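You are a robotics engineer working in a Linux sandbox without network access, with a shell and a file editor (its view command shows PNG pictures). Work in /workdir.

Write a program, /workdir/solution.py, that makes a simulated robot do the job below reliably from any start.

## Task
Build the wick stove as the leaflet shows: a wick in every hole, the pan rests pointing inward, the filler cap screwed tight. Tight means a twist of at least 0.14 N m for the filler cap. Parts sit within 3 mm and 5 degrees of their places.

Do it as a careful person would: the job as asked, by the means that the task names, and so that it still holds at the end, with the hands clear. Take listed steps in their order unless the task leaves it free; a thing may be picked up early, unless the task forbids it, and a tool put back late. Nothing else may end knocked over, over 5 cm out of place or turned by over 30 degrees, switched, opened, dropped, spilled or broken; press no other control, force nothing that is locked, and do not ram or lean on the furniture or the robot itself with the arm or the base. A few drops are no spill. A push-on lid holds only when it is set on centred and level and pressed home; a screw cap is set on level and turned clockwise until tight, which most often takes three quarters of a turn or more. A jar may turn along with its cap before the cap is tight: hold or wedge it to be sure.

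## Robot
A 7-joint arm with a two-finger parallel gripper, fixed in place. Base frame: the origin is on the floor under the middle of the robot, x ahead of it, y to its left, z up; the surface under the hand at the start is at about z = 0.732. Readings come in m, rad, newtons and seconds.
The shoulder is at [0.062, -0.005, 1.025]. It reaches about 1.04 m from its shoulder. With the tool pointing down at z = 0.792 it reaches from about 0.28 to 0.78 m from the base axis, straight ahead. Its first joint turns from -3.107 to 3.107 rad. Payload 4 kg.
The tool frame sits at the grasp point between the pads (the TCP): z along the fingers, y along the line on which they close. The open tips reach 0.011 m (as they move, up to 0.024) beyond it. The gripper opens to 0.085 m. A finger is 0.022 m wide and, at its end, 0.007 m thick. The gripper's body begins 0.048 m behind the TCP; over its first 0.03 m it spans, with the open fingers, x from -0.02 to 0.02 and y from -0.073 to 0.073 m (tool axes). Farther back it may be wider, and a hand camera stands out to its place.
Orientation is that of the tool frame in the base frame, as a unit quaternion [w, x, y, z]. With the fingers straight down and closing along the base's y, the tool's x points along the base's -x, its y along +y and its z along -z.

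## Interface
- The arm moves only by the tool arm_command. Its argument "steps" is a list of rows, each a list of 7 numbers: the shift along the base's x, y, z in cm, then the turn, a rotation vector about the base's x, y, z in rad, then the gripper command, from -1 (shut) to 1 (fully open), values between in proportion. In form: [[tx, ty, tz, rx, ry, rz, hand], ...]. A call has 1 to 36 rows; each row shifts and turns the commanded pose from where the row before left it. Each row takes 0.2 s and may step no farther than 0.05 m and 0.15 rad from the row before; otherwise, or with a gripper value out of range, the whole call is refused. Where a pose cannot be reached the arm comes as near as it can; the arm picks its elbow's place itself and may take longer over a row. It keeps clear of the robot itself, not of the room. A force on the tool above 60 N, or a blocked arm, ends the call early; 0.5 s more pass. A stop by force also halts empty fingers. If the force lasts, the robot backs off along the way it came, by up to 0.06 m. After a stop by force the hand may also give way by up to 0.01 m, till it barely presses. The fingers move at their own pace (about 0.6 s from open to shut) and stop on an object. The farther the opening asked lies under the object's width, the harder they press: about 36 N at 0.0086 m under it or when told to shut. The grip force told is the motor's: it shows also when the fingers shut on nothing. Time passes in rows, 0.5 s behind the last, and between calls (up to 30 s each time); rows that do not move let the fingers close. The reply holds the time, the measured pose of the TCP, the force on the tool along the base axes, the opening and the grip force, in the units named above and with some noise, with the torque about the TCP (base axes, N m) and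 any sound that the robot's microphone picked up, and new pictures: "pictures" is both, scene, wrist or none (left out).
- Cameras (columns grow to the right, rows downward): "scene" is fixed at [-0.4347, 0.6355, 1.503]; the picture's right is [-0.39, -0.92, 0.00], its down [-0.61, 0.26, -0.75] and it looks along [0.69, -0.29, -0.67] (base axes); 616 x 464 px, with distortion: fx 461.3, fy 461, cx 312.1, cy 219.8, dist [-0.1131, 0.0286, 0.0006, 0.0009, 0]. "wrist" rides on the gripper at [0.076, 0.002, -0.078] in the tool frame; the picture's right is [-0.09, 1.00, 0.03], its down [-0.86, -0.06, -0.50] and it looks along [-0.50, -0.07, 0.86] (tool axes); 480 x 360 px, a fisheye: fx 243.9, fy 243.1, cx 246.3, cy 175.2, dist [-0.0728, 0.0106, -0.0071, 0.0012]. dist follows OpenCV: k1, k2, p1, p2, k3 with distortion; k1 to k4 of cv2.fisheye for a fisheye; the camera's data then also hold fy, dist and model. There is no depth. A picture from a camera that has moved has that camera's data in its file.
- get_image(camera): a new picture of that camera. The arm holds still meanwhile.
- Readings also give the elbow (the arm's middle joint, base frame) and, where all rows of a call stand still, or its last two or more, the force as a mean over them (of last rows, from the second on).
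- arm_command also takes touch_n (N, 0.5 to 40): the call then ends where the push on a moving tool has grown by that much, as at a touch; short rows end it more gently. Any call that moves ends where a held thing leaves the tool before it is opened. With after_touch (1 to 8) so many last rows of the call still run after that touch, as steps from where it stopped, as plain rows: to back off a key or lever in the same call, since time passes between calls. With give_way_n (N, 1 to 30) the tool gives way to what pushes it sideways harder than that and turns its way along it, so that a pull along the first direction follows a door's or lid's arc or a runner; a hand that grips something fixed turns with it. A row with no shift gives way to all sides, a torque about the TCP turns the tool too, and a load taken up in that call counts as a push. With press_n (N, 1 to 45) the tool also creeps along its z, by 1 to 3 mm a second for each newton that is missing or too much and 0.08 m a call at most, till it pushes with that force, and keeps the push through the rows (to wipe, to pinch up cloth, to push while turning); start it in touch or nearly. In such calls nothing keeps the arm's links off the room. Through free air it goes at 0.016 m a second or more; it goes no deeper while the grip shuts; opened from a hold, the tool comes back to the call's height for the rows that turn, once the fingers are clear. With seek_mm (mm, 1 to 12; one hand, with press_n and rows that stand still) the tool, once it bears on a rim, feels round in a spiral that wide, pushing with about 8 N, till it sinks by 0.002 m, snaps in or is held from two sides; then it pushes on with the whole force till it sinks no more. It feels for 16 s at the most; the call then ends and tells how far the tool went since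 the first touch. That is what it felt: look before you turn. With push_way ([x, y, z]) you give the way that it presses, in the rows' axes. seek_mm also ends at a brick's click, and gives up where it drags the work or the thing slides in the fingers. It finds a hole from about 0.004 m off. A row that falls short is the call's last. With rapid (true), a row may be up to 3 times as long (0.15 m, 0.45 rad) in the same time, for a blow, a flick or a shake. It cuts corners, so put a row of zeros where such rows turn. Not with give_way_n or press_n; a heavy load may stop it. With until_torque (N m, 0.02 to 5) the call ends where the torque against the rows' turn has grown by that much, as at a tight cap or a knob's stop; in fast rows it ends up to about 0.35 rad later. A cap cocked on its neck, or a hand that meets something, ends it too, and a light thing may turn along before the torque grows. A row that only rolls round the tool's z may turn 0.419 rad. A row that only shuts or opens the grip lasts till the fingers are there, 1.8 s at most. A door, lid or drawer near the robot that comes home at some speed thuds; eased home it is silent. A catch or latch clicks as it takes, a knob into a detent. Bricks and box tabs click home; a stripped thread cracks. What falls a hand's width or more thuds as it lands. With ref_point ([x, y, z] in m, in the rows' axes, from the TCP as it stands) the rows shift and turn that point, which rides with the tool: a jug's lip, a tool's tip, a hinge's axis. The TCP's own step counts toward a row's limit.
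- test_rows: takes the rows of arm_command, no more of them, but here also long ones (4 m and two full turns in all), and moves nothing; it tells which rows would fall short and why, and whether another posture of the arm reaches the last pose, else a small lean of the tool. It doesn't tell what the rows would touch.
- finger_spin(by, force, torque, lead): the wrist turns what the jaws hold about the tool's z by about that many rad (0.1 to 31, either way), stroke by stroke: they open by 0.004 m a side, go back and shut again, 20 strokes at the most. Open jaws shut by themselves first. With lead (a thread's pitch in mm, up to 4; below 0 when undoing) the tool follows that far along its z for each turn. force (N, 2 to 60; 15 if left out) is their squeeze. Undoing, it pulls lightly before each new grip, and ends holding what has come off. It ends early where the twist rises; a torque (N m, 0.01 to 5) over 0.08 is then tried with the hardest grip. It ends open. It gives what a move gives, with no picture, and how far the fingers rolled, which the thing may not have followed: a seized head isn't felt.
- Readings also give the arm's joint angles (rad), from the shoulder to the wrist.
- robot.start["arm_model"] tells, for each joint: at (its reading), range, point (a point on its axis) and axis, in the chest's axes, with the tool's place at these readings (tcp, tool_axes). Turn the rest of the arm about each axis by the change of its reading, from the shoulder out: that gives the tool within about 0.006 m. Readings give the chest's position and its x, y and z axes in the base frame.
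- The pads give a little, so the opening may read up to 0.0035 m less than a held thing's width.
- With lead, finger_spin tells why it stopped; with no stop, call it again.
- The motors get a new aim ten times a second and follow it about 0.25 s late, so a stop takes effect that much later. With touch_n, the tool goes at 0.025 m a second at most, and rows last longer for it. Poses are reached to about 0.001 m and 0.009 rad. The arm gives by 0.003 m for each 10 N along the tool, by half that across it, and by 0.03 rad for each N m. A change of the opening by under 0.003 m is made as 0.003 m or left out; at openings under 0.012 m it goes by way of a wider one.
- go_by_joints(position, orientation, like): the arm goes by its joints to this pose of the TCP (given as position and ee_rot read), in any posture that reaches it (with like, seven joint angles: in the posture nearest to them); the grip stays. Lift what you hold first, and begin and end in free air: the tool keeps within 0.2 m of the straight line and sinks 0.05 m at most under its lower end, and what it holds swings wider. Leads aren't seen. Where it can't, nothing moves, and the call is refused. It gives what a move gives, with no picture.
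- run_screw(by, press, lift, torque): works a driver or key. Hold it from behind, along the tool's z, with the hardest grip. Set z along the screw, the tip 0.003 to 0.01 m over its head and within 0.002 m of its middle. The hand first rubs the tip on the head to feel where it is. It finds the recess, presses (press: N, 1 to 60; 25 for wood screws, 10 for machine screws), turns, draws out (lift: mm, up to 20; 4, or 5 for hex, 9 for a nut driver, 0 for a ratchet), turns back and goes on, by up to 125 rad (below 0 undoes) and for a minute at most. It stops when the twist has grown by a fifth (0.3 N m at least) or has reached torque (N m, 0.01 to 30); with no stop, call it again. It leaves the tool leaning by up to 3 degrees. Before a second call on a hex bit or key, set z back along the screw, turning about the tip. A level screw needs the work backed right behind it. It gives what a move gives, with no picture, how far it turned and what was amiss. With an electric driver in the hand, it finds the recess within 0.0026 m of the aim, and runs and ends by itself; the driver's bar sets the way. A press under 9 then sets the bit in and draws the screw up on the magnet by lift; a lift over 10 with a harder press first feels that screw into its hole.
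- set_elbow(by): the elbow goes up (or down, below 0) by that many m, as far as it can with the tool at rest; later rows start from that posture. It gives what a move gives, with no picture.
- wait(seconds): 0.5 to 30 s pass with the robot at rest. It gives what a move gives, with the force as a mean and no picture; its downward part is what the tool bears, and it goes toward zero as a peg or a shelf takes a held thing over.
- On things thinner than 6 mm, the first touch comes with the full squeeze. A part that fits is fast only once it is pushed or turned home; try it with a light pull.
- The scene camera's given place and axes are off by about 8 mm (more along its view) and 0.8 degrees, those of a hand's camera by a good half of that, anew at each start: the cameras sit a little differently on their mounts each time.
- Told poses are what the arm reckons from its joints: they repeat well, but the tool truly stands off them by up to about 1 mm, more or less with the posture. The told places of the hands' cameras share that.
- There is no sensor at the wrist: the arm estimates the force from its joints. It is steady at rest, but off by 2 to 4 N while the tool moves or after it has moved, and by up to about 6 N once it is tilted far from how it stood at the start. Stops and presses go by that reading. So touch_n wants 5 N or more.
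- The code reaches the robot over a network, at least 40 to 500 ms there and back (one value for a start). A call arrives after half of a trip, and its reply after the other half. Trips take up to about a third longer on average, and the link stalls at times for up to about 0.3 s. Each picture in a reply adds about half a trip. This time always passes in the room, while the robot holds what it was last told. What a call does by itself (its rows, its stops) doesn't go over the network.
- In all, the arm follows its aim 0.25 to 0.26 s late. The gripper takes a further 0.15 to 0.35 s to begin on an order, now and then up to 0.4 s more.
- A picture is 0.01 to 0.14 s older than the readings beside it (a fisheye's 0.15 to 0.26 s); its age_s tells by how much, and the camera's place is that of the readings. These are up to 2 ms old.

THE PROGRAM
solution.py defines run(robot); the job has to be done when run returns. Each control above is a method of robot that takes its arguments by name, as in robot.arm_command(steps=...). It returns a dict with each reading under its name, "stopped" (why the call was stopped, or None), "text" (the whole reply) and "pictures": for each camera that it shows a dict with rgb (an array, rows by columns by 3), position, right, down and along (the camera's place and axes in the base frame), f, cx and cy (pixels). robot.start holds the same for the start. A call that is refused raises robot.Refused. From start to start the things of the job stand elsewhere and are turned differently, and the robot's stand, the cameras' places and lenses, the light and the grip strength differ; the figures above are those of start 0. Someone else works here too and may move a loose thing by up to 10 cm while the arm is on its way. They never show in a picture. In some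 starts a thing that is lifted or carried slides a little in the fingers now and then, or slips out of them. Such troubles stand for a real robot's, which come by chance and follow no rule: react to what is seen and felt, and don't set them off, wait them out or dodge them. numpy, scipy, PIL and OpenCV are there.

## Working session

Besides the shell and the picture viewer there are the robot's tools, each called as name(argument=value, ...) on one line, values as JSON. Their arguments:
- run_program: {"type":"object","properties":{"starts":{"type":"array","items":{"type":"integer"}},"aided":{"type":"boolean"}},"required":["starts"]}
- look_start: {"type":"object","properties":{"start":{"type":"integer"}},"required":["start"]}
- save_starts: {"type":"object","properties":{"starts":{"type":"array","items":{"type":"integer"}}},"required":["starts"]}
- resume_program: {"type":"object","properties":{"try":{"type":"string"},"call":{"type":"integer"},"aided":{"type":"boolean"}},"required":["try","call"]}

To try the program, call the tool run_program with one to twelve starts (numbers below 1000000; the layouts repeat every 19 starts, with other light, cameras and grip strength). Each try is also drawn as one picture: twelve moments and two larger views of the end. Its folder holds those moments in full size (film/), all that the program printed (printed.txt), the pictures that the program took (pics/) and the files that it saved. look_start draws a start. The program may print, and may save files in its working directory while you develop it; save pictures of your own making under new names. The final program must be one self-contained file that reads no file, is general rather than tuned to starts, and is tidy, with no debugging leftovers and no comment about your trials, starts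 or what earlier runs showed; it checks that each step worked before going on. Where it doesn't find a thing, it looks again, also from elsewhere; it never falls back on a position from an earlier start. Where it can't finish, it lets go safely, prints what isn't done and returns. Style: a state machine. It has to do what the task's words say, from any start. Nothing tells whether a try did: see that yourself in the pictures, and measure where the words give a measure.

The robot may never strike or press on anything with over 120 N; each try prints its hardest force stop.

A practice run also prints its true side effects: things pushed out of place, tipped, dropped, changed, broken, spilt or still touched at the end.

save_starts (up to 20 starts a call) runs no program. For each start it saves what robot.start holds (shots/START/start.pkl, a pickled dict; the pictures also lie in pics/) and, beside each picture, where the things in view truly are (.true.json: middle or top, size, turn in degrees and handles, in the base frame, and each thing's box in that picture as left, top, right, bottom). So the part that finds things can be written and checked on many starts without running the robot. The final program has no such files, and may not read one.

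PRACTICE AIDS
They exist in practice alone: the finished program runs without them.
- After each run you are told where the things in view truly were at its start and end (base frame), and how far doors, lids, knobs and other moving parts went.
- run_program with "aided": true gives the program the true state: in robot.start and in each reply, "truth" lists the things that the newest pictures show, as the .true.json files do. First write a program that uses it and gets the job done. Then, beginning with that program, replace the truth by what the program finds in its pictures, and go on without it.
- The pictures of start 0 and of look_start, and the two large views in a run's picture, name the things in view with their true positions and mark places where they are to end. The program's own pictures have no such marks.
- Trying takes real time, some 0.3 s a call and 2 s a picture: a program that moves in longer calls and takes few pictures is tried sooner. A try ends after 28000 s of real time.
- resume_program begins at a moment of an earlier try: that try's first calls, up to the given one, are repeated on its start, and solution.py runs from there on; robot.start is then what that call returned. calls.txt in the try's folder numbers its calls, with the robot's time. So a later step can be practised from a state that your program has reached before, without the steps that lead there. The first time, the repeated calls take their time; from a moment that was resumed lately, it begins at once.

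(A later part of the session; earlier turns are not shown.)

View /workdir/pics/m0.png

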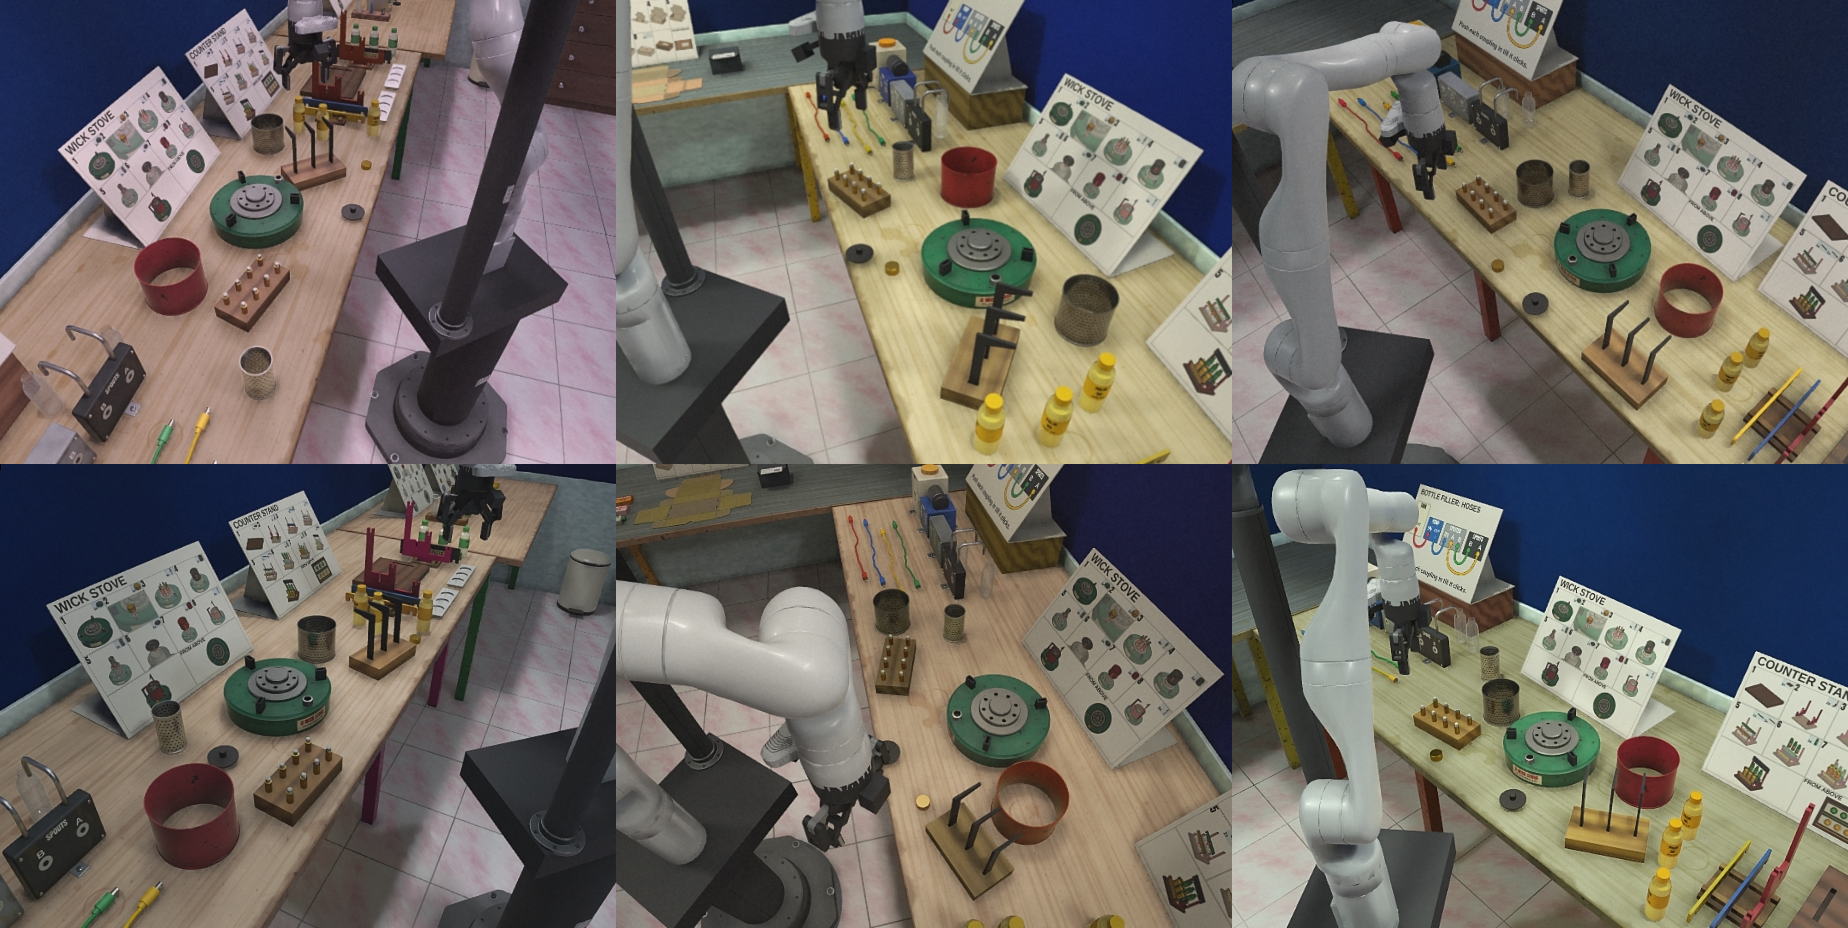

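View /workdir/pics/m6.png

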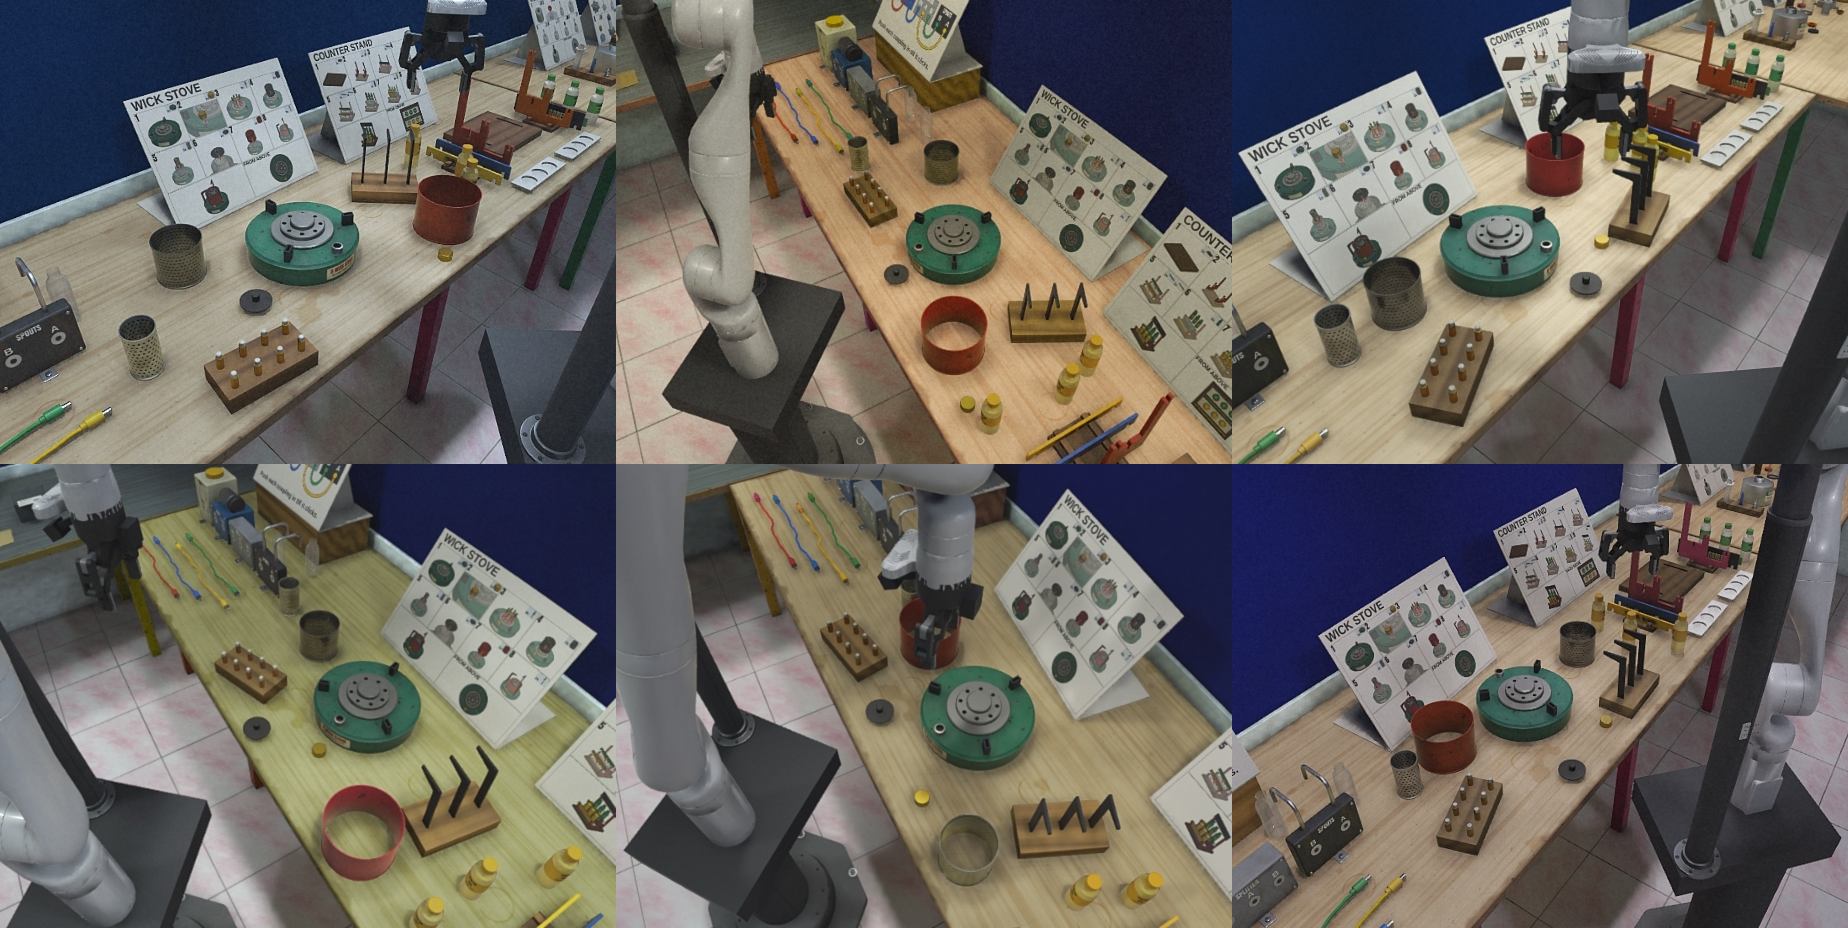

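View /workdir/pics/m12.png

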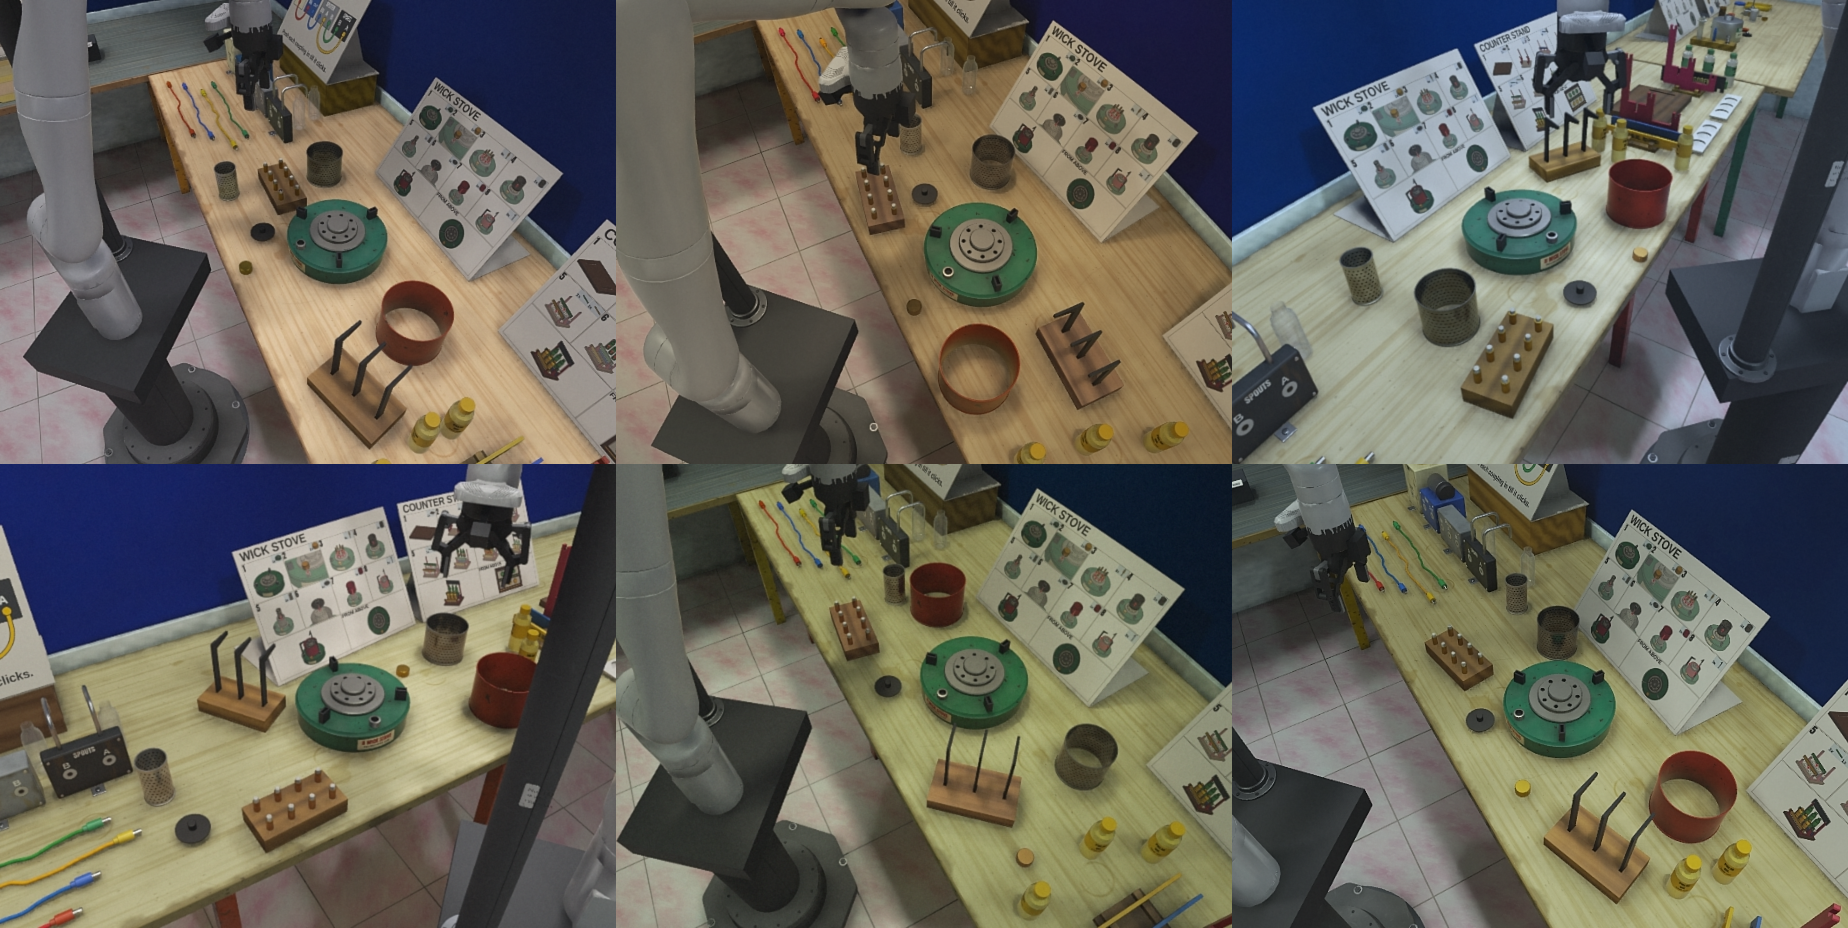

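```bash
cd /workdir; python3 -c "
import json,cv2,numpy as np,pickle
for s in range(19):
    t=json.load(open(f'shots/{s}/pics/000_wrist.true.json'))['things']+json.load(open(f'shots/{s}/pics/000_scene.true.json'))['things']
    print(s,[ (x['name'],x['centre'],x['size'],x['tilt']) for x in t if x['name'] not in ('stove wick','stove tank','wide flame sleeve','narrow flame sleeve','wind shield','flame spreader','pan rest')])
    d=pickle.load(open(f'shots/{s}/start.pkl','rb'))
    w=d['pictures']['wrist']
    print('   ',np.round(w['position']-d['position'],4),w['along'],w['right'],w['f'],w['cx'],w['cy'],d['arm_model']['point'][0], d['chest position'])
"
```

```text
0 []
    [-0.0772  0.0018  0.0792] [ 0.4995 -0.066  -0.8638] [ 0.0855  0.996  -0.0266] 243.9 246.3 175.2 [0.06, 0.0, -0.1284] [-0.0, -0.0001, 1.0246]
1 []
    [-0.084   0.0032  0.0833] [ 0.4997 -0.0022 -0.8662] [0.0197 0.9998 0.0089] 255.6 232.2 177.5 [0.06, 0.0, -0.1284] [0.0001, 0.0, 1.0246]
2 []
    [-0.0831 -0.0048  0.0769] [ 0.4752  0.038  -0.8791] [-4.000e-04  9.991e-01  4.310e-02] 263.0 242.5 172.1 [0.06, 0.0, -0.1284] [-0.0, 0.0001, 1.0249]
3 []
    [-0.0782  0.0043  0.0776] [ 0.3705 -0.0285 -0.9284] [-0.0085  0.9994 -0.0341] 238.6 234.7 169.5 [0.06, 0.0, -0.1284] [-0.0001, -0.0001, 1.0247]
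4 []
    [-0.0783 -0.0055  0.0773] [ 0.4065 -0.0479 -0.9124] [ 0.014   0.9988 -0.0463] 259.4 245.4 180.3 [0.06, 0.0, -0.1284] [0.0, 0.0001, 1.0248]
5 []
    [-0.0866 -0.0004  0.0787] [ 0.3841 -0.039  -0.9225] [ 0.0086  0.9992 -0.0387] 247.0 245.0 175.3 [0.06, 0.0, -0.1284] [0.0001, -0.0, 1.0248]
6 []
    [-0.084   0.0035  0.0795] [ 0.3695  0.0662 -0.9269] [-0.0129  0.9977  0.0661] 246.0 252.5 169.4 [0.06, 0.0, -0.1284] [-0.0, 0.0001, 1.0248]
7 []
    [-0.0824  0.0061  0.0773] [ 0.4806 -0.0498 -0.8755] [ 0.0366  0.9987 -0.0367] 252.9 241.4 183.9 [0.06, 0.0, -0.1284] [0.0001, 0.0, 1.025]
8 []
    [-0.079   0.0054  0.0788] [ 0.4166 -0.0611 -0.907 ] [-0.0422  0.9954 -0.0864] 239.1 232.2 172.4 [0.06, 0.0, -0.1284] [-0.0001, -0.0001, 1.0248]
9 []
    [-0.0774  0.0054  0.0792] [ 0.4862 -0.013  -0.8738] [-0.0601  0.997  -0.0483] 253.8 254.4 190.0 [0.06, 0.0, -0.1284] [-0.0, 0.0001, 1.0249]
10 []
    [-0.0765  0.0022  0.078 ] [ 0.3852  0.0503 -0.9214] [-0.0695  0.9973  0.0255] 232.0 250.4 185.1 [0.06, 0.0, -0.1284] [-0.0001, -0.0001, 1.0249]
11 []
    [-0.0824  0.0022  0.0808] [ 0.4155 -0.0089 -0.9096] [0.0804 0.9964 0.0269] 225.9 237.4 178.3 [0.06, 0.0, -0.1284] [0.0003, -0.0, 1.0248]
12 []
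    [-0.0781  0.0052  0.0824] [ 0.4092  0.0402 -0.9116] [-0.0744  0.9972  0.0106] 263.5 246.1 178.4 [0.06, 0.0, -0.1284] [-0.0001, -0.0, 1.0249]
13 []
    [-0.0799  0.0014  0.0804] [ 0.431  -0.0562 -0.9006] [-0.0506  0.995  -0.0863] 264.1 236.2 179.9 [0.06, 0.0, -0.1284] [0.0, 0.0001, 1.0248]
14 []
    [-0.0856 -0.0031  0.0812] [ 0.4732 -0.016  -0.8808] [0.0729 0.9971 0.0211] 257.1 227.1 176.1 [0.06, 0.0, -0.1284] [0.0001, -0.0001, 1.0249]
15 []
    [-0.0783 -0.0023  0.0829] [ 0.3767  0.0523 -0.9248] [0.0197 0.9978 0.0644] 277.0 251.9 169.2 [0.06, 0.0, -0.1284] [-0.0001, -0.0001, 1.0247]
16 []
    [-0.0799  0.0024  0.0786] [ 0.3739 -0.0099 -0.9275] [-0.0087  0.9998 -0.0142] 253.2 232.9 184.7 [0.06, 0.0, -0.1284] [0.0, 0.0003, 1.0247]
17 []
    [-0.0759  0.0031  0.0792] [ 0.4398 -0.0031 -0.8981] [-0.0135  0.9999 -0.0101] 245.8 235.2 181.2 [0.06, 0.0, -0.1284] [0.0, -0.0, 1.0247]
18 []
    [-0.0796 -0.0026  0.077 ] [ 0.417  -0.0309 -0.9084] [ 0.0676  0.9977 -0.0028] 256.8 232.6 182.5 [0.06, 0.0, -0.1284] [0.0, -0.0001, 1.0249]
```

```bash
mkdir -p /workdir/dev; cd /workdir; cat > dev/geo.py <<'EOF'
import numpy as np, cv2, json
class Cam:
    def __init__(s,p,rgb=None):
        s.pos=np.array(p['position'],float)
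        R=np.array([p['right'],p['down'],p['along']],float)
        u,_,vt=np.linalg.svd(R); s.R=u@vt
        s.f=np.array([p['f'],p.get('fy',p['f'])]); s.c=np.array([p['cx'],p['cy']])
        s.d=np.array(p['dist'],float); s.fish=p['model']=='fisheye'
        s.rgb=p.get('rgb',rgb)
    def proj(s,P):
        q=(np.asarray(P,float)-s.pos)@s.R.T
        if s.fish:
            r=np.hypot(q[...,0],q[...,1])+1e-12; t=np.arctan2(r,q[...,2]); t2=t*t
            td=t*(1+t2*(s.d[0]+t2*(s.d[1]+t2*(s.d[2]+t2*s.d[3]))))
            xy=q[...,:2]*(td/r)[...,None]
        else:
            x=q[...,0]/q[...,2];y=q[...,1]/q[...,2];r2=x*x+y*y;k1,k2,p1,p2,k3=s.d
            g=1+r2*(k1+r2*(k2+r2*k3))
            xy=np.stack([x*g+2*p1*x*y+p2*(r2+2*x*x),y*g+p1*(r2+2*y*y)+2*p2*x*y],-1)
        return xy*s.f+s.c
    def ray(s,uv):
        uv=np.asarray(uv,float); sh=uv.shape[:-1]
        K=np.array([[s.f[0],0,s.c[0]],[0,s.f[1],s.c[1]],[0,0,1]])
        p=uv.reshape(-1,1,2)
        n=(cv2.fisheye.undistortPoints(p,K,s.d) if s.fish else cv2.undistortPoints(p,K,s.d)).reshape(sh+(2,))
        d=np.concatenate([n,np.ones(sh+(1,))],-1)@s.R
        return d/np.linalg.norm(d,axis=-1,keepdims=True)
    def onz(s,uv,z):
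        d=s.ray(uv); return s.pos+d*((z-s.pos[2])/d[...,2])[...,None]
def load(path):
    path=path[:-4] if path.endswith('.png') else path
    return Cam(json.load(open(path+'.json')),cv2.imread(path+'.png')[...,::-1].copy())
def tri(cams,uvs):
    A=np.zeros((3,3));b=np.zeros(3)
    for c,u in zip(cams,uvs):
        d=c.ray(u);M=np.eye(3)-np.outer(d,d);A+=M;b+=M@c.pos
    return np.linalg.solve(A,b)
EOF
python3 -c "
import sys;sys.path.insert(0,'dev')
from geo import *
c=load('shots/6/pics/000_scene')
print(c.onz([[177,226],[319,175]],0.73))
c=load('shots/0/pics/000_scene')
print(c.onz([[133,250],[220,160]],0.732))
print(c.onz([366,165],0.74))
"
cat > solution.py <<'EOF'
import numpy as np
from scipy.spatial.transform import Rotation as Rot
def RR(r):
    q=r['ee_rot']; return Rot.from_quat([q[1],q[2],q[3],q[0]])
def down(yaw,pitch=0):
    # camera looks toward yaw
    return Rot.from_euler('z',yaw,degrees=True)*Rot.from_euler('y',-pitch,degrees=True)*Rot.from_quat([0,1,0,0])
def run(robot):
    st={'p':np.array(robot.start['position']),'R':RR(robot.start)}
    def go(p,R,g=1,pic='wrist'):
        d=np.array(p)-st['p']; w=(R*st['R'].inv()).as_rotvec()
        n=int(max(1,np.ceil(np.linalg.norm(d)/0.04),np.ceil(np.linalg.norm(w)/0.14)))
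        rows=[list(d*100/n)+list(w/n)+[g]]*n+[[0]*6+[g]]*2
        r=robot.arm_command(steps=rows,pictures=pic)
        st['p']=np.array(p,float);st['R']=R
        print(r['text'])
        return r
    r=go([0.42,0.42,1.05],down(45))
    print(r.keys())
    go([0.45,0.47,1.0],down(45,25))
    a=np.array([np.cos(np.radians(45)),np.sin(np.radians(45)),0]);b=np.array([-a[1],a[0],0])
    for s in (-0.1,0,0.1):
        go(np.array([0.48,0.52,0.93])+b*s,down(45,10))
    go([0.42,0.42,1.05],down(45))
    go([0.41,0.43,0.90],down(45))
    go([0.41,0.43,0.86],down(45))
    go([0.41,0.43,0.95],down(45))
    go([0.17,0.51,0.95],down(72))
    go([0.17,0.51,0.85],down(72))
    go([0.17,0.51,1.0],down(72))
    go([0.42,0.10,1.0],down(10))
    go([0.42,0.10,0.85],down(10))
    go([0.42,0.10,0.95],down(10))
    go([0.46,0.22,0.95],down(90))
EOF
```

```text
[[0.45617435 0.83306958 0.73      ]
 [0.70189065 0.52657422 0.73      ]]
[[0.42770145 0.732539   0.732     ]
 [0.71200066 0.44526818 0.732     ]]
[0.50971565 0.06645464 0.74      ]
```

run_program(starts=[0], aided=true)

```text
start 0: the program ran to its end; ended at 37 s after 16 calls; force stops 0; side effects: none; picture: runs/002_start0/film.png
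truly, at the start (base frame, m): stove tank middle [0.403, 0.424, 0.772], turned 34.0 degrees; stove wick middle [0.112, 0.547, 0.767], turned 123.0 degrees; stove wick middle [0.136, 0.515, 0.767], turned -160.0 degrees; stove wick middle [0.16, 0.483, 0.767], turned -74.0 degrees; stove wick middle [0.184, 0.451, 0.767], turned 55.0 degrees; stove wick middle [0.147, 0.574, 0.767], turned 4.0 degrees; stove wick middle [0.171, 0.541, 0.767], turned 49.0 degrees; stove wick middle [0.195, 0.509, 0.767], turned 85.0 degrees; stove wick middle [0.219, 0.477, 0.767], turned -166.0 degrees; wide flame sleeve middle [0.702, 0.289, 0.775], turned -83.0 degrees; narrow flame sleeve middle [-0.032, 0.568, 0.777], turned 83.0 degrees; wind shield middle [0.251, 0.662, 0.78], turned 131.0 degrees; flame spreader middle [0.318, 0.2, 0.745], turned -34.0 degrees; pan rest middle [0.527, 0.282, 0.809], turned -176.0 degrees; pan rest middle [0.53, 0.227, 0.809], turned -176.0 degrees; pan rest middle [0.534, 0.172, 0.809], turned -176.0 degrees
truly, at the end (base frame, m): stove tank middle [0.403, 0.424, 0.772], turned 34.0 degrees; stove wick middle [0.112, 0.547, 0.767], turned 123.0 degrees; stove wick middle [0.136, 0.515, 0.767], turned -160.0 degrees; stove wick middle [0.16, 0.483, 0.767], turned -74.0 degrees; stove wick middle [0.184, 0.451, 0.767], turned 55.0 degrees; stove wick middle [0.147, 0.574, 0.767], turned 4.0 degrees; stove wick middle [0.171, 0.541, 0.767], turned 49.0 degrees; stove wick middle [0.195, 0.509, 0.767], turned 85.0 degrees; stove wick middle [0.219, 0.477, 0.767], turned -166.0 degrees; wide flame sleeve middle [0.702, 0.289, 0.775], turned -83.0 degrees; narrow flame sleeve middle [-0.032, 0.568, 0.777], turned 83.0 degrees; wind shield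 middle [0.251, 0.662, 0.78], turned 131.0 degrees; flame spreader middle [0.318, 0.2, 0.745], turned -34.0 degrees; pan rest middle [0.527, 0.282, 0.809], turned -176.0 degrees; pan rest middle [0.53, 0.227, 0.809], turned -176.0 degrees; pan rest middle [0.534, 0.172, 0.809], turned -176.0 degrees
chest axes: [[1.0, 0.0, 0.0], [0.0, 1.0, 0.0], [0.0, 0.0, 1.0]]
time_s: 25.9
position: [0.1697, 0.5096, 1.0006]
ee_rot: [0.0, -0.588, 0.809, 0.001]
ft_force: [0.5, -0.1, -0.4]
mean force: [0.55, -0.27, 0.23]
torque: [-0.09, -0.04, -0.08]
finger_gap: 0.0853
grip_force: 0.1
joint angles: [0.995, 0.628, -0.672, 1.26, 0.382, 1.377, 2.756]
elbow: [0.1991, 0.201, 1.368]
joints allow a turn about the tool's z of: [6.283, -0.698]
chest position: [-0.0, -0.0001, 1.0246]
chest axes: [[1.0, 0.0, 0.0], [0.0, 1.0, 0.0], [0.0, 0.0, 1.0]]
time_s: 29.8
position: [0.4191, 0.0998, 1.0001]
ee_rot: [0.0, -0.087, 0.996, -0.001]
ft_force: [1.0, -0.6, 1.9]
mean force: [1.18, -0.75, 1.65]
torque: [0.03, 0.01, -0.08]
finger_gap: 0.0853
grip_force: 0.1
joint angles: [0.014, 0.222, -0.311, 1.775, 0.075, 1.155, 2.967]
elbow: [0.15, -0.0039, 1.4359]
joints allow a turn about the tool's z of: [6.283, -0.175]
chest position: [-0.0, -0.0001, 1.0246]
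chest axes: [[1.0, 0.0, 0.0], [0.0, 1.0, 0.0], [0.0, 0.0, 1.0]]
time_s: 32.0
position: [0.4187, 0.1008, 0.8495]
ee_rot: [0.0, -0.087, 0.996, -0.001]
ft_force: [1.0, -0.6, 1.2]
mean force: [1.25, -0.51, 0.39]
torque: [0.06, 0.04, 0.07]
finger_gap: 0.0853
grip_force: 0.1
joint angles: [0.03, 0.464, -0.325, 2.028, 0.229, 0.682, 2.817]
elbow: [0.247, 0.0001, 1.4019]
joints allow a turn about the tool's z of: [6.283, -1.222]
chest position: [-0.0, -0.0001, 1.0246]
chest axes: [[1.0, 0.0, 0.0], [0.0, 1.0, 0.0], [0.0, 0.0, 1.0]]
time_s: 33.9
position: [0.4187, 0.1003, 0.9504]
ee_rot: [0.001, -0.087, 0.996, -0.001]
ft_force: [-0.1, -0.6, 0.1]
mean force: [-0.18, -0.71, 0.62]
torque: [0.03, -0.11, -0.09]
finger_gap: 0.0853
grip_force: 0.0
joint angles: [-0.045, 0.29, -0.401, 1.874, 0.134, 1.0, 2.904]
elbow: [0.178, -0.0111, 1.4287]
joints allow a turn about the tool's z of: [6.283, -0.175]
chest position: [-0.0, -0.0001, 1.0246]
chest axes: [[1.0, 0.0, 0.0], [0.0, 1.0, 0.0], [0.0, 0.0, 1.0]]
time_s: 37.1
position: [0.4579, 0.2166, 0.95]
ee_rot: [0.0, -0.69, 0.724, 0.001]
ft_force: [0.3, 0.5, 1.3]
torque: [-0.05, -0.03, -0.07]
finger_gap: 0.0853
grip_force: 0.0
joint angles: [-0.108, 1.386, -2.072, 1.606, 1.34, 2.053, 3.065]
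elbow: [0.468, -0.0592, 1.108]
out of reach, approached as far as the arm can: row 10 (row 10: joint 6, 7 at its end (1 is at the shoulder); short by 0.004 m and 0.052 rad)
joints allow a turn about the tool's z of: [6.283, 0.0]
chest position: [-0.0, -0.0001, 1.0246]
chest axes: [[1.0, 0.0, 0.0], [0.0, 1.0, 0.0], [0.0, 0.0, 1.0]]
```

```bash
cd /workdir; ls runs/002_start0 runs/002_start0/pics; cat runs/002_start0/calls.txt | cut -c1-150| head -30; grep -n "dict_keys" runs/002_start0/printed.txt; python3 -c "
import cv2,numpy as np,glob
fs=sorted(glob.glob('runs/002_start0/pics/*wrist.png'))
print(fs)
ims=[cv2.imread(f) for f in fs]
ims+= [ims[0]*0]*4
cv2.imwrite('pics/a.png',np.vstack([np.hstack(ims[i*4:i*4+4]) for i in range(4)]))
"
```

```text
runs/002_start0:
calls.txt
film
film.png
pics
printed.txt
solution.py

runs/002_start0/pics:
000_scene.json
000_scene.png
000_wrist.json
000_wrist.png
001_wrist.json
001_wrist.png
002_wrist.json
002_wrist.png
003_wrist.json
003_wrist.png
005_wrist.json
005_wrist.png
006_wrist.json
006_wrist.png
007_wrist.json
007_wrist.png
009_wrist.json
009_wrist.png
010_wrist.json
010_wrist.png
011_wrist.json
011_wrist.png
013_wrist.json
013_wrist.png
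014_wrist.json
014_wrist.png
015_wrist.json
015_wrist.png
017_wrist.json
017_wrist.png
018_wrist.json
018_wrist.png
020_wrist.json
020_wrist.png
021_wrist.json
021_wrist.png
1 2.3 s arm_command
2 4.5 s arm_command
3 6.6 s arm_command
4 8.6 s arm_command
5 10.5 s arm_command
6 13.1 s arm_command
7 15.3 s arm_command
8 17.0 s arm_command
9 19.0 s arm_command
10 21.8 s arm_command
11 23.7 s arm_command
12 25.9 s arm_command
13 29.8 s arm_command
14 32.0 s arm_command
15 33.9 s arm_command
16 37.1 s arm_command
14:dict_keys(['stopped', 'text', 'time_s', 'position', 'ee_rot', 'ft_force', 'mean force', 'torque', 'finger_gap', 'grip_force', 'joint angles', 'elbow', "joints allow a turn about the tool's z of", 'chest position', 'chest axes', 'truth', 'pictures'])
['runs/002_start0/pics/000_wrist.png', 'runs/002_start0/pics/001_wrist.png', 'runs/002_start0/pics/002_wrist.png', 'runs/002_start0/pics/003_wrist.png', 'runs/002_start0/pics/005_wrist.png', 'runs/002_start0/pics/006_wrist.png', 'runs/002_start0/pics/007_wrist.png', 'runs/002_start0/pics/009_wrist.png', 'runs/002_start0/pics/010_wrist.png', 'runs/002_start0/pics/011_wrist.png', 'runs/002_start0/pics/013_wrist.png', 'runs/002_start0/pics/014_wrist.png', 'runs/002_start0/pics/015_wrist.png', 'runs/002_start0/pics/017_wrist.png', 'runs/002_start0/pics/018_wrist.png', 'runs/002_start0/pics/020_wrist.png', 'runs/002_start0/pics/021_wrist.png']
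```

View /workdir/pics/a.png

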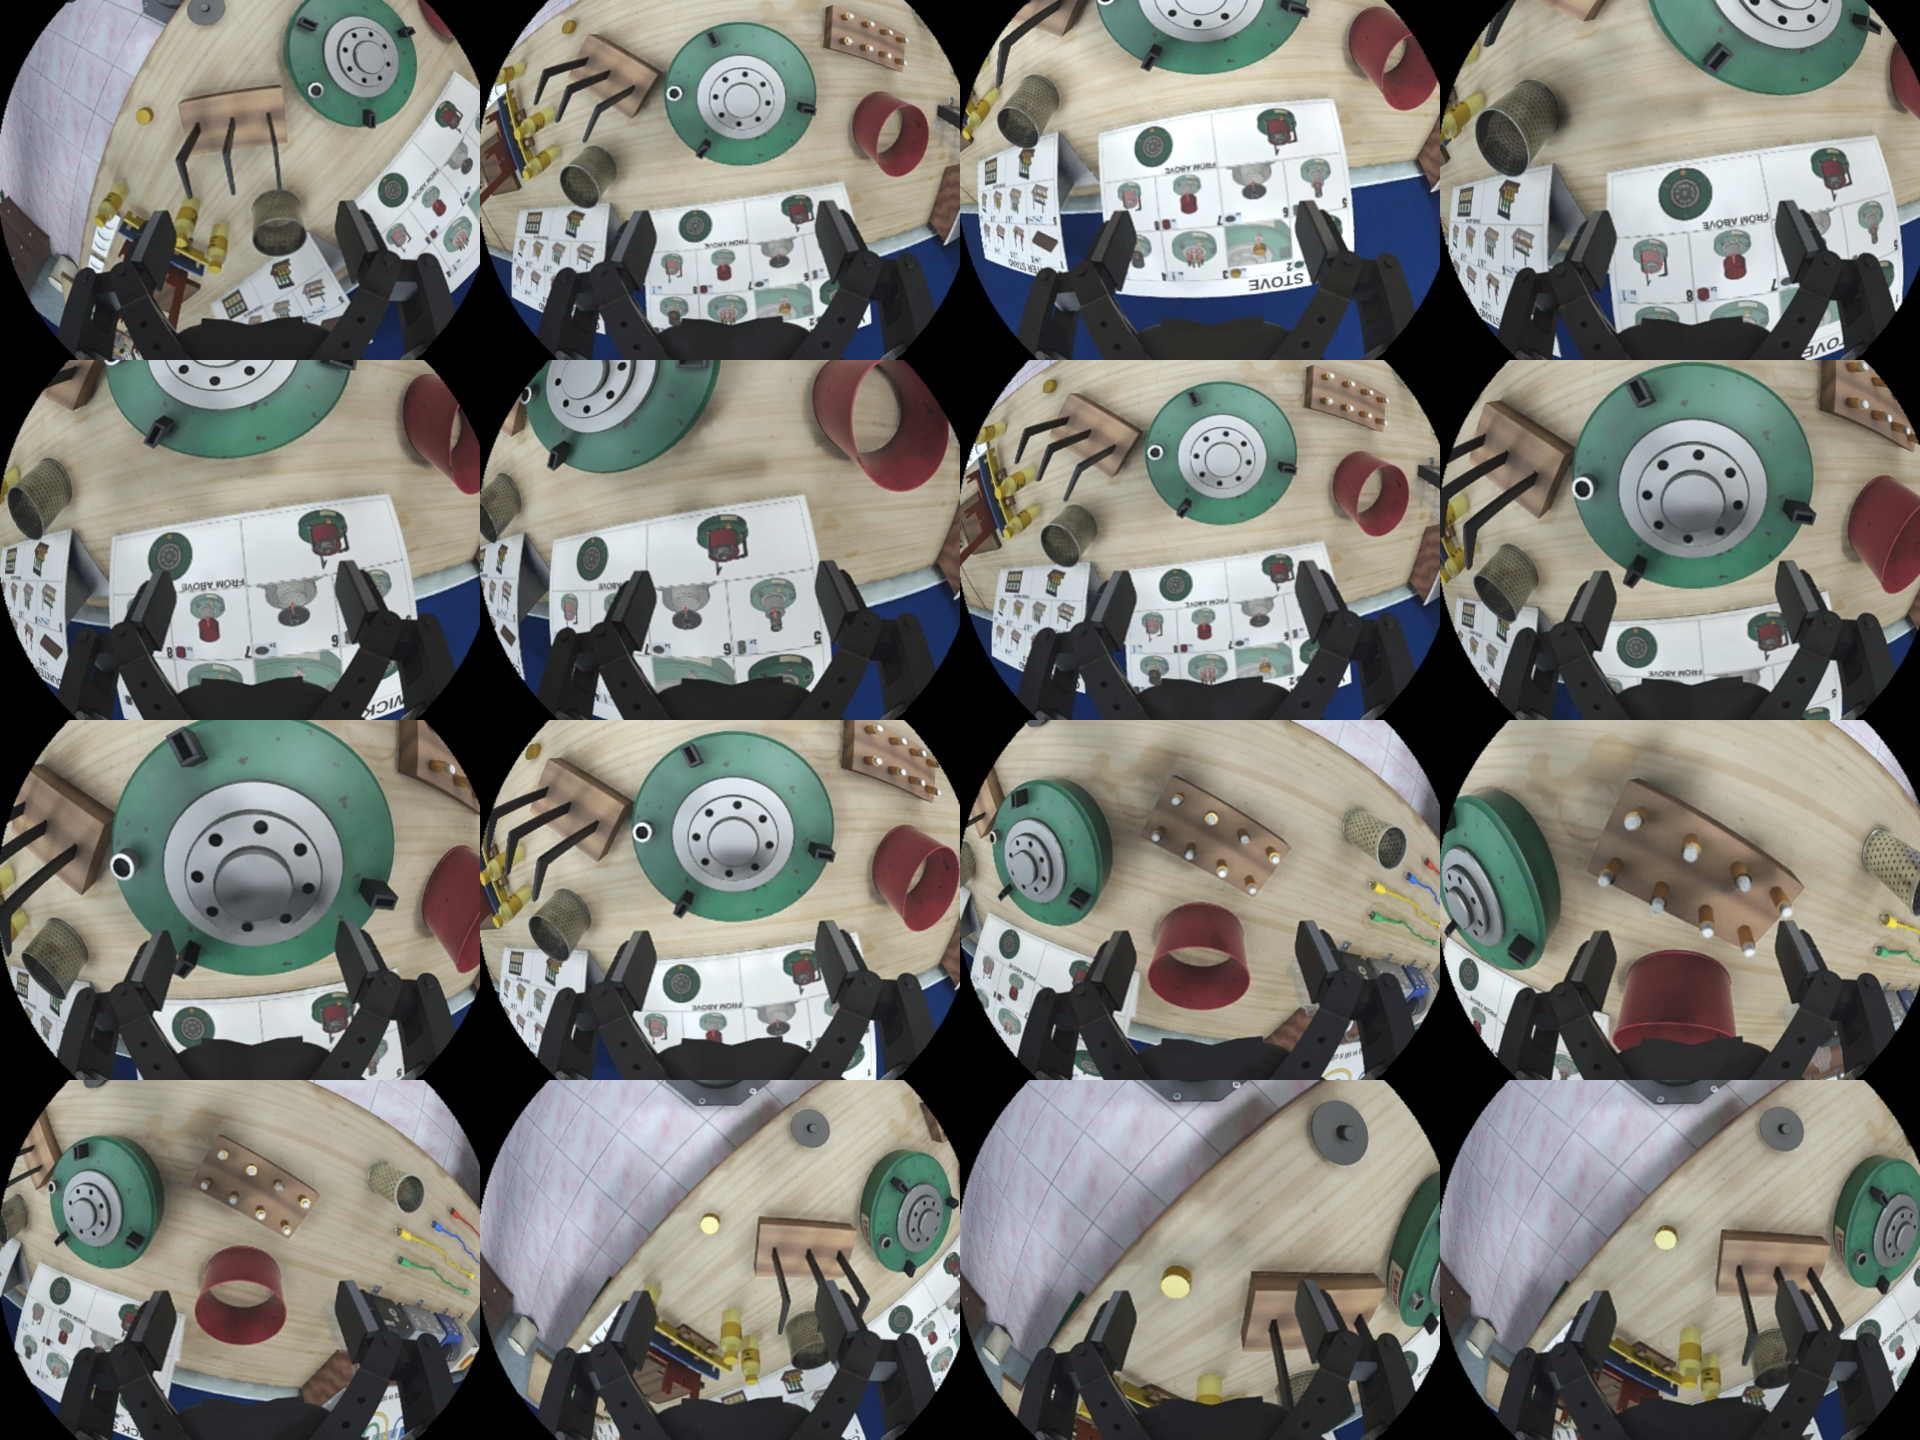

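```bash
cd /workdir; python3 -c "
import sys;sys.path.insert(0,'dev')
from geo import *
w=load('runs/002_start0/pics/002_wrist')
s=load('shots/0/pics/000_scene')
print(tri([w,s],[[140,135],[220,160]]))
print(tri([w,s],[[374,99],[133,250]]))
print(tri([w,s],[[142,288],[160,67]]))
print(w.onz([[140,135],[374,99]],0.734))
"

```

```text
[0.75888406 0.44034267 0.70611248]
[0.40473921 0.7219795  0.73648955]
[0.87606832 0.54344443 0.98414383]
[[0.73338788 0.43946548 0.734     ]
 [0.39682653 0.70619968 0.734     ]]
```

```bash
cd /workdir; python3 - <<'EOF'
s=open('solution.py').read()
s=s[:s.index("    r=go([0.42,0.42,1.05]")]
s=s.replace("print(r['text'])","print(r['position'],r['stopped'],r['joint angles'])")
s+='''    B0=np.array([0.40,0.715,0.735]);B1=np.array([0.73,0.44,0.735])
    u=(B1-B0)/np.linalg.norm(B1-B0); h=np.array([-u[1],u[0],0])
    up=h*0.54+np.array([0,0,0.84]); n=-h*0.84+np.array([0,0,0.54])
    R=down(50,42)
    go([0.45,0.45,1.1],R,pic='none')
    for v in (0.21,0.13,0.05):
        for a in (0.08,0.17,0.26,0.35):
            c=B0+u*a+up*v+n*0.155
            go(c-R.apply([0.076,0.002,-0.078]),R)
'''
open('solution.py','w').write(s)
EOF
```

```text
(no output)
```

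run_program(starts=[0])

```text
start 0: the program ran to its end; ended at 30 s after 13 calls; force stops 0; side effects: none; picture: runs/003_start0/film.png
truly, at the start (base frame, m): stove tank middle [0.403, 0.424, 0.772], turned 34.0 degrees; stove wick middle [0.112, 0.547, 0.767], turned 123.0 degrees; stove wick middle [0.136, 0.515, 0.767], turned -160.0 degrees; stove wick middle [0.16, 0.483, 0.767], turned -74.0 degrees; stove wick middle [0.184, 0.451, 0.767], turned 55.0 degrees; stove wick middle [0.147, 0.574, 0.767], turned 4.0 degrees; stove wick middle [0.171, 0.541, 0.767], turned 49.0 degrees; stove wick middle [0.195, 0.509, 0.767], turned 85.0 degrees; stove wick middle [0.219, 0.477, 0.767], turned -166.0 degrees; wide flame sleeve middle [0.702, 0.289, 0.775], turned -83.0 degrees; narrow flame sleeve middle [-0.032, 0.568, 0.777], turned 83.0 degrees; wind shield middle [0.251, 0.662, 0.78], turned 131.0 degrees; flame spreader middle [0.318, 0.2, 0.745], turned -34.0 degrees; pan rest middle [0.527, 0.282, 0.809], turned -176.0 degrees; pan rest middle [0.53, 0.227, 0.809], turned -176.0 degrees; pan rest middle [0.534, 0.172, 0.809], turned -176.0 degrees
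truly, at the end (base frame, m): stove tank middle [0.403, 0.424, 0.772], turned 34.0 degrees; stove wick middle [0.112, 0.547, 0.767], turned 123.0 degrees; stove wick middle [0.136, 0.515, 0.767], turned -160.0 degrees; stove wick middle [0.16, 0.483, 0.767], turned -74.0 degrees; stove wick middle [0.184, 0.451, 0.767], turned 55.0 degrees; stove wick middle [0.147, 0.574, 0.767], turned 4.0 degrees; stove wick middle [0.171, 0.541, 0.767], turned 49.0 degrees; stove wick middle [0.195, 0.509, 0.767], turned 85.0 degrees; stove wick middle [0.219, 0.477, 0.767], turned -166.0 degrees; wide flame sleeve middle [0.702, 0.289, 0.775], turned -83.0 degrees; narrow flame sleeve middle [-0.032, 0.568, 0.777], turned 83.0 degrees; wind shield middle [0.251, 0.662, 0.78], turned 131.0 degrees; flame spreader middle [0.318, 0.2, 0.745], turned -34.0 degrees; pan rest middle [0.527, 0.282, 0.809], turned -176.0 degrees; pan rest middle [0.53, 0.227, 0.809], turned -176.0 degrees; pan rest middle [0.534, 0.172, 0.809], turned -176.0 degrees
[0.4488, 0.4495, 1.0998] None [0.363, 0.276, -0.621, 1.679, 0.37, 0.522, 2.854]
[0.5224, 0.7331, 0.9875] None [0.934, 1.014, -0.387, 0.707, 0.623, 0.775, 2.691]
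[0.5906, 0.6758, 0.988] None [0.766, 0.991, -0.457, 0.775, 0.592, 0.724, 2.824]
[0.6603, 0.618, 0.9876] None [0.607, 1.014, -0.543, 0.752, 0.553, 0.731, 2.995]
[0.729, 0.5603, 0.9881] None [0.415, 1.15, -0.997, 0.632, 0.927, 0.874, 3.06]
[0.4935, 0.6999, 0.9214] None [0.787, 1.012, -0.667, 1.068, 1.171, 0.658, 2.251]
[0.5625, 0.6427, 0.9209] None [0.611, 1.004, -0.716, 1.122, 1.134, 0.593, 2.391]
[0.6315, 0.5848, 0.9205] None [0.44, 1.035, -0.798, 1.107, 1.077, 0.579, 2.592]
[0.7005, 0.5274, 0.9208] None [0.291, 1.101, -0.904, 1.021, 1.009, 0.62, 2.838]
[0.4653, 0.6671, 0.8537] None [0.848, 0.969, -0.447, 1.33, 1.36, 0.436, 1.88]
[0.5347, 0.6101, 0.8532] None [0.672, 0.955, -0.475, 1.375, 1.342, 0.346, 2.012]
[0.6031, 0.5523, 0.8539] None [0.464, 0.986, -0.581, 1.363, 1.267, 0.323, 2.258]
[0.6725, 0.4946, 0.8537] None [0.253, 1.073, -0.757, 1.281, 1.169, 0.384, 2.583]
```

```bash
cd /workdir; python3 -c "
import cv2,numpy as np,glob
fs=sorted(glob.glob('runs/003_start0/pics/*wrist.png'))[1:]
ims=[cv2.resize(cv2.imread(f)[:270,60:420][::-1,::-1],None,fx=1.4,fy=1.4,interpolation=cv2.INTER_CUBIC) for f in fs]
cv2.imwrite('pics/a.png',np.vstack([np.hstack(ims[i*4:i*4+4]) for i in range(3)]))
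"

```

```text
(no output)
```

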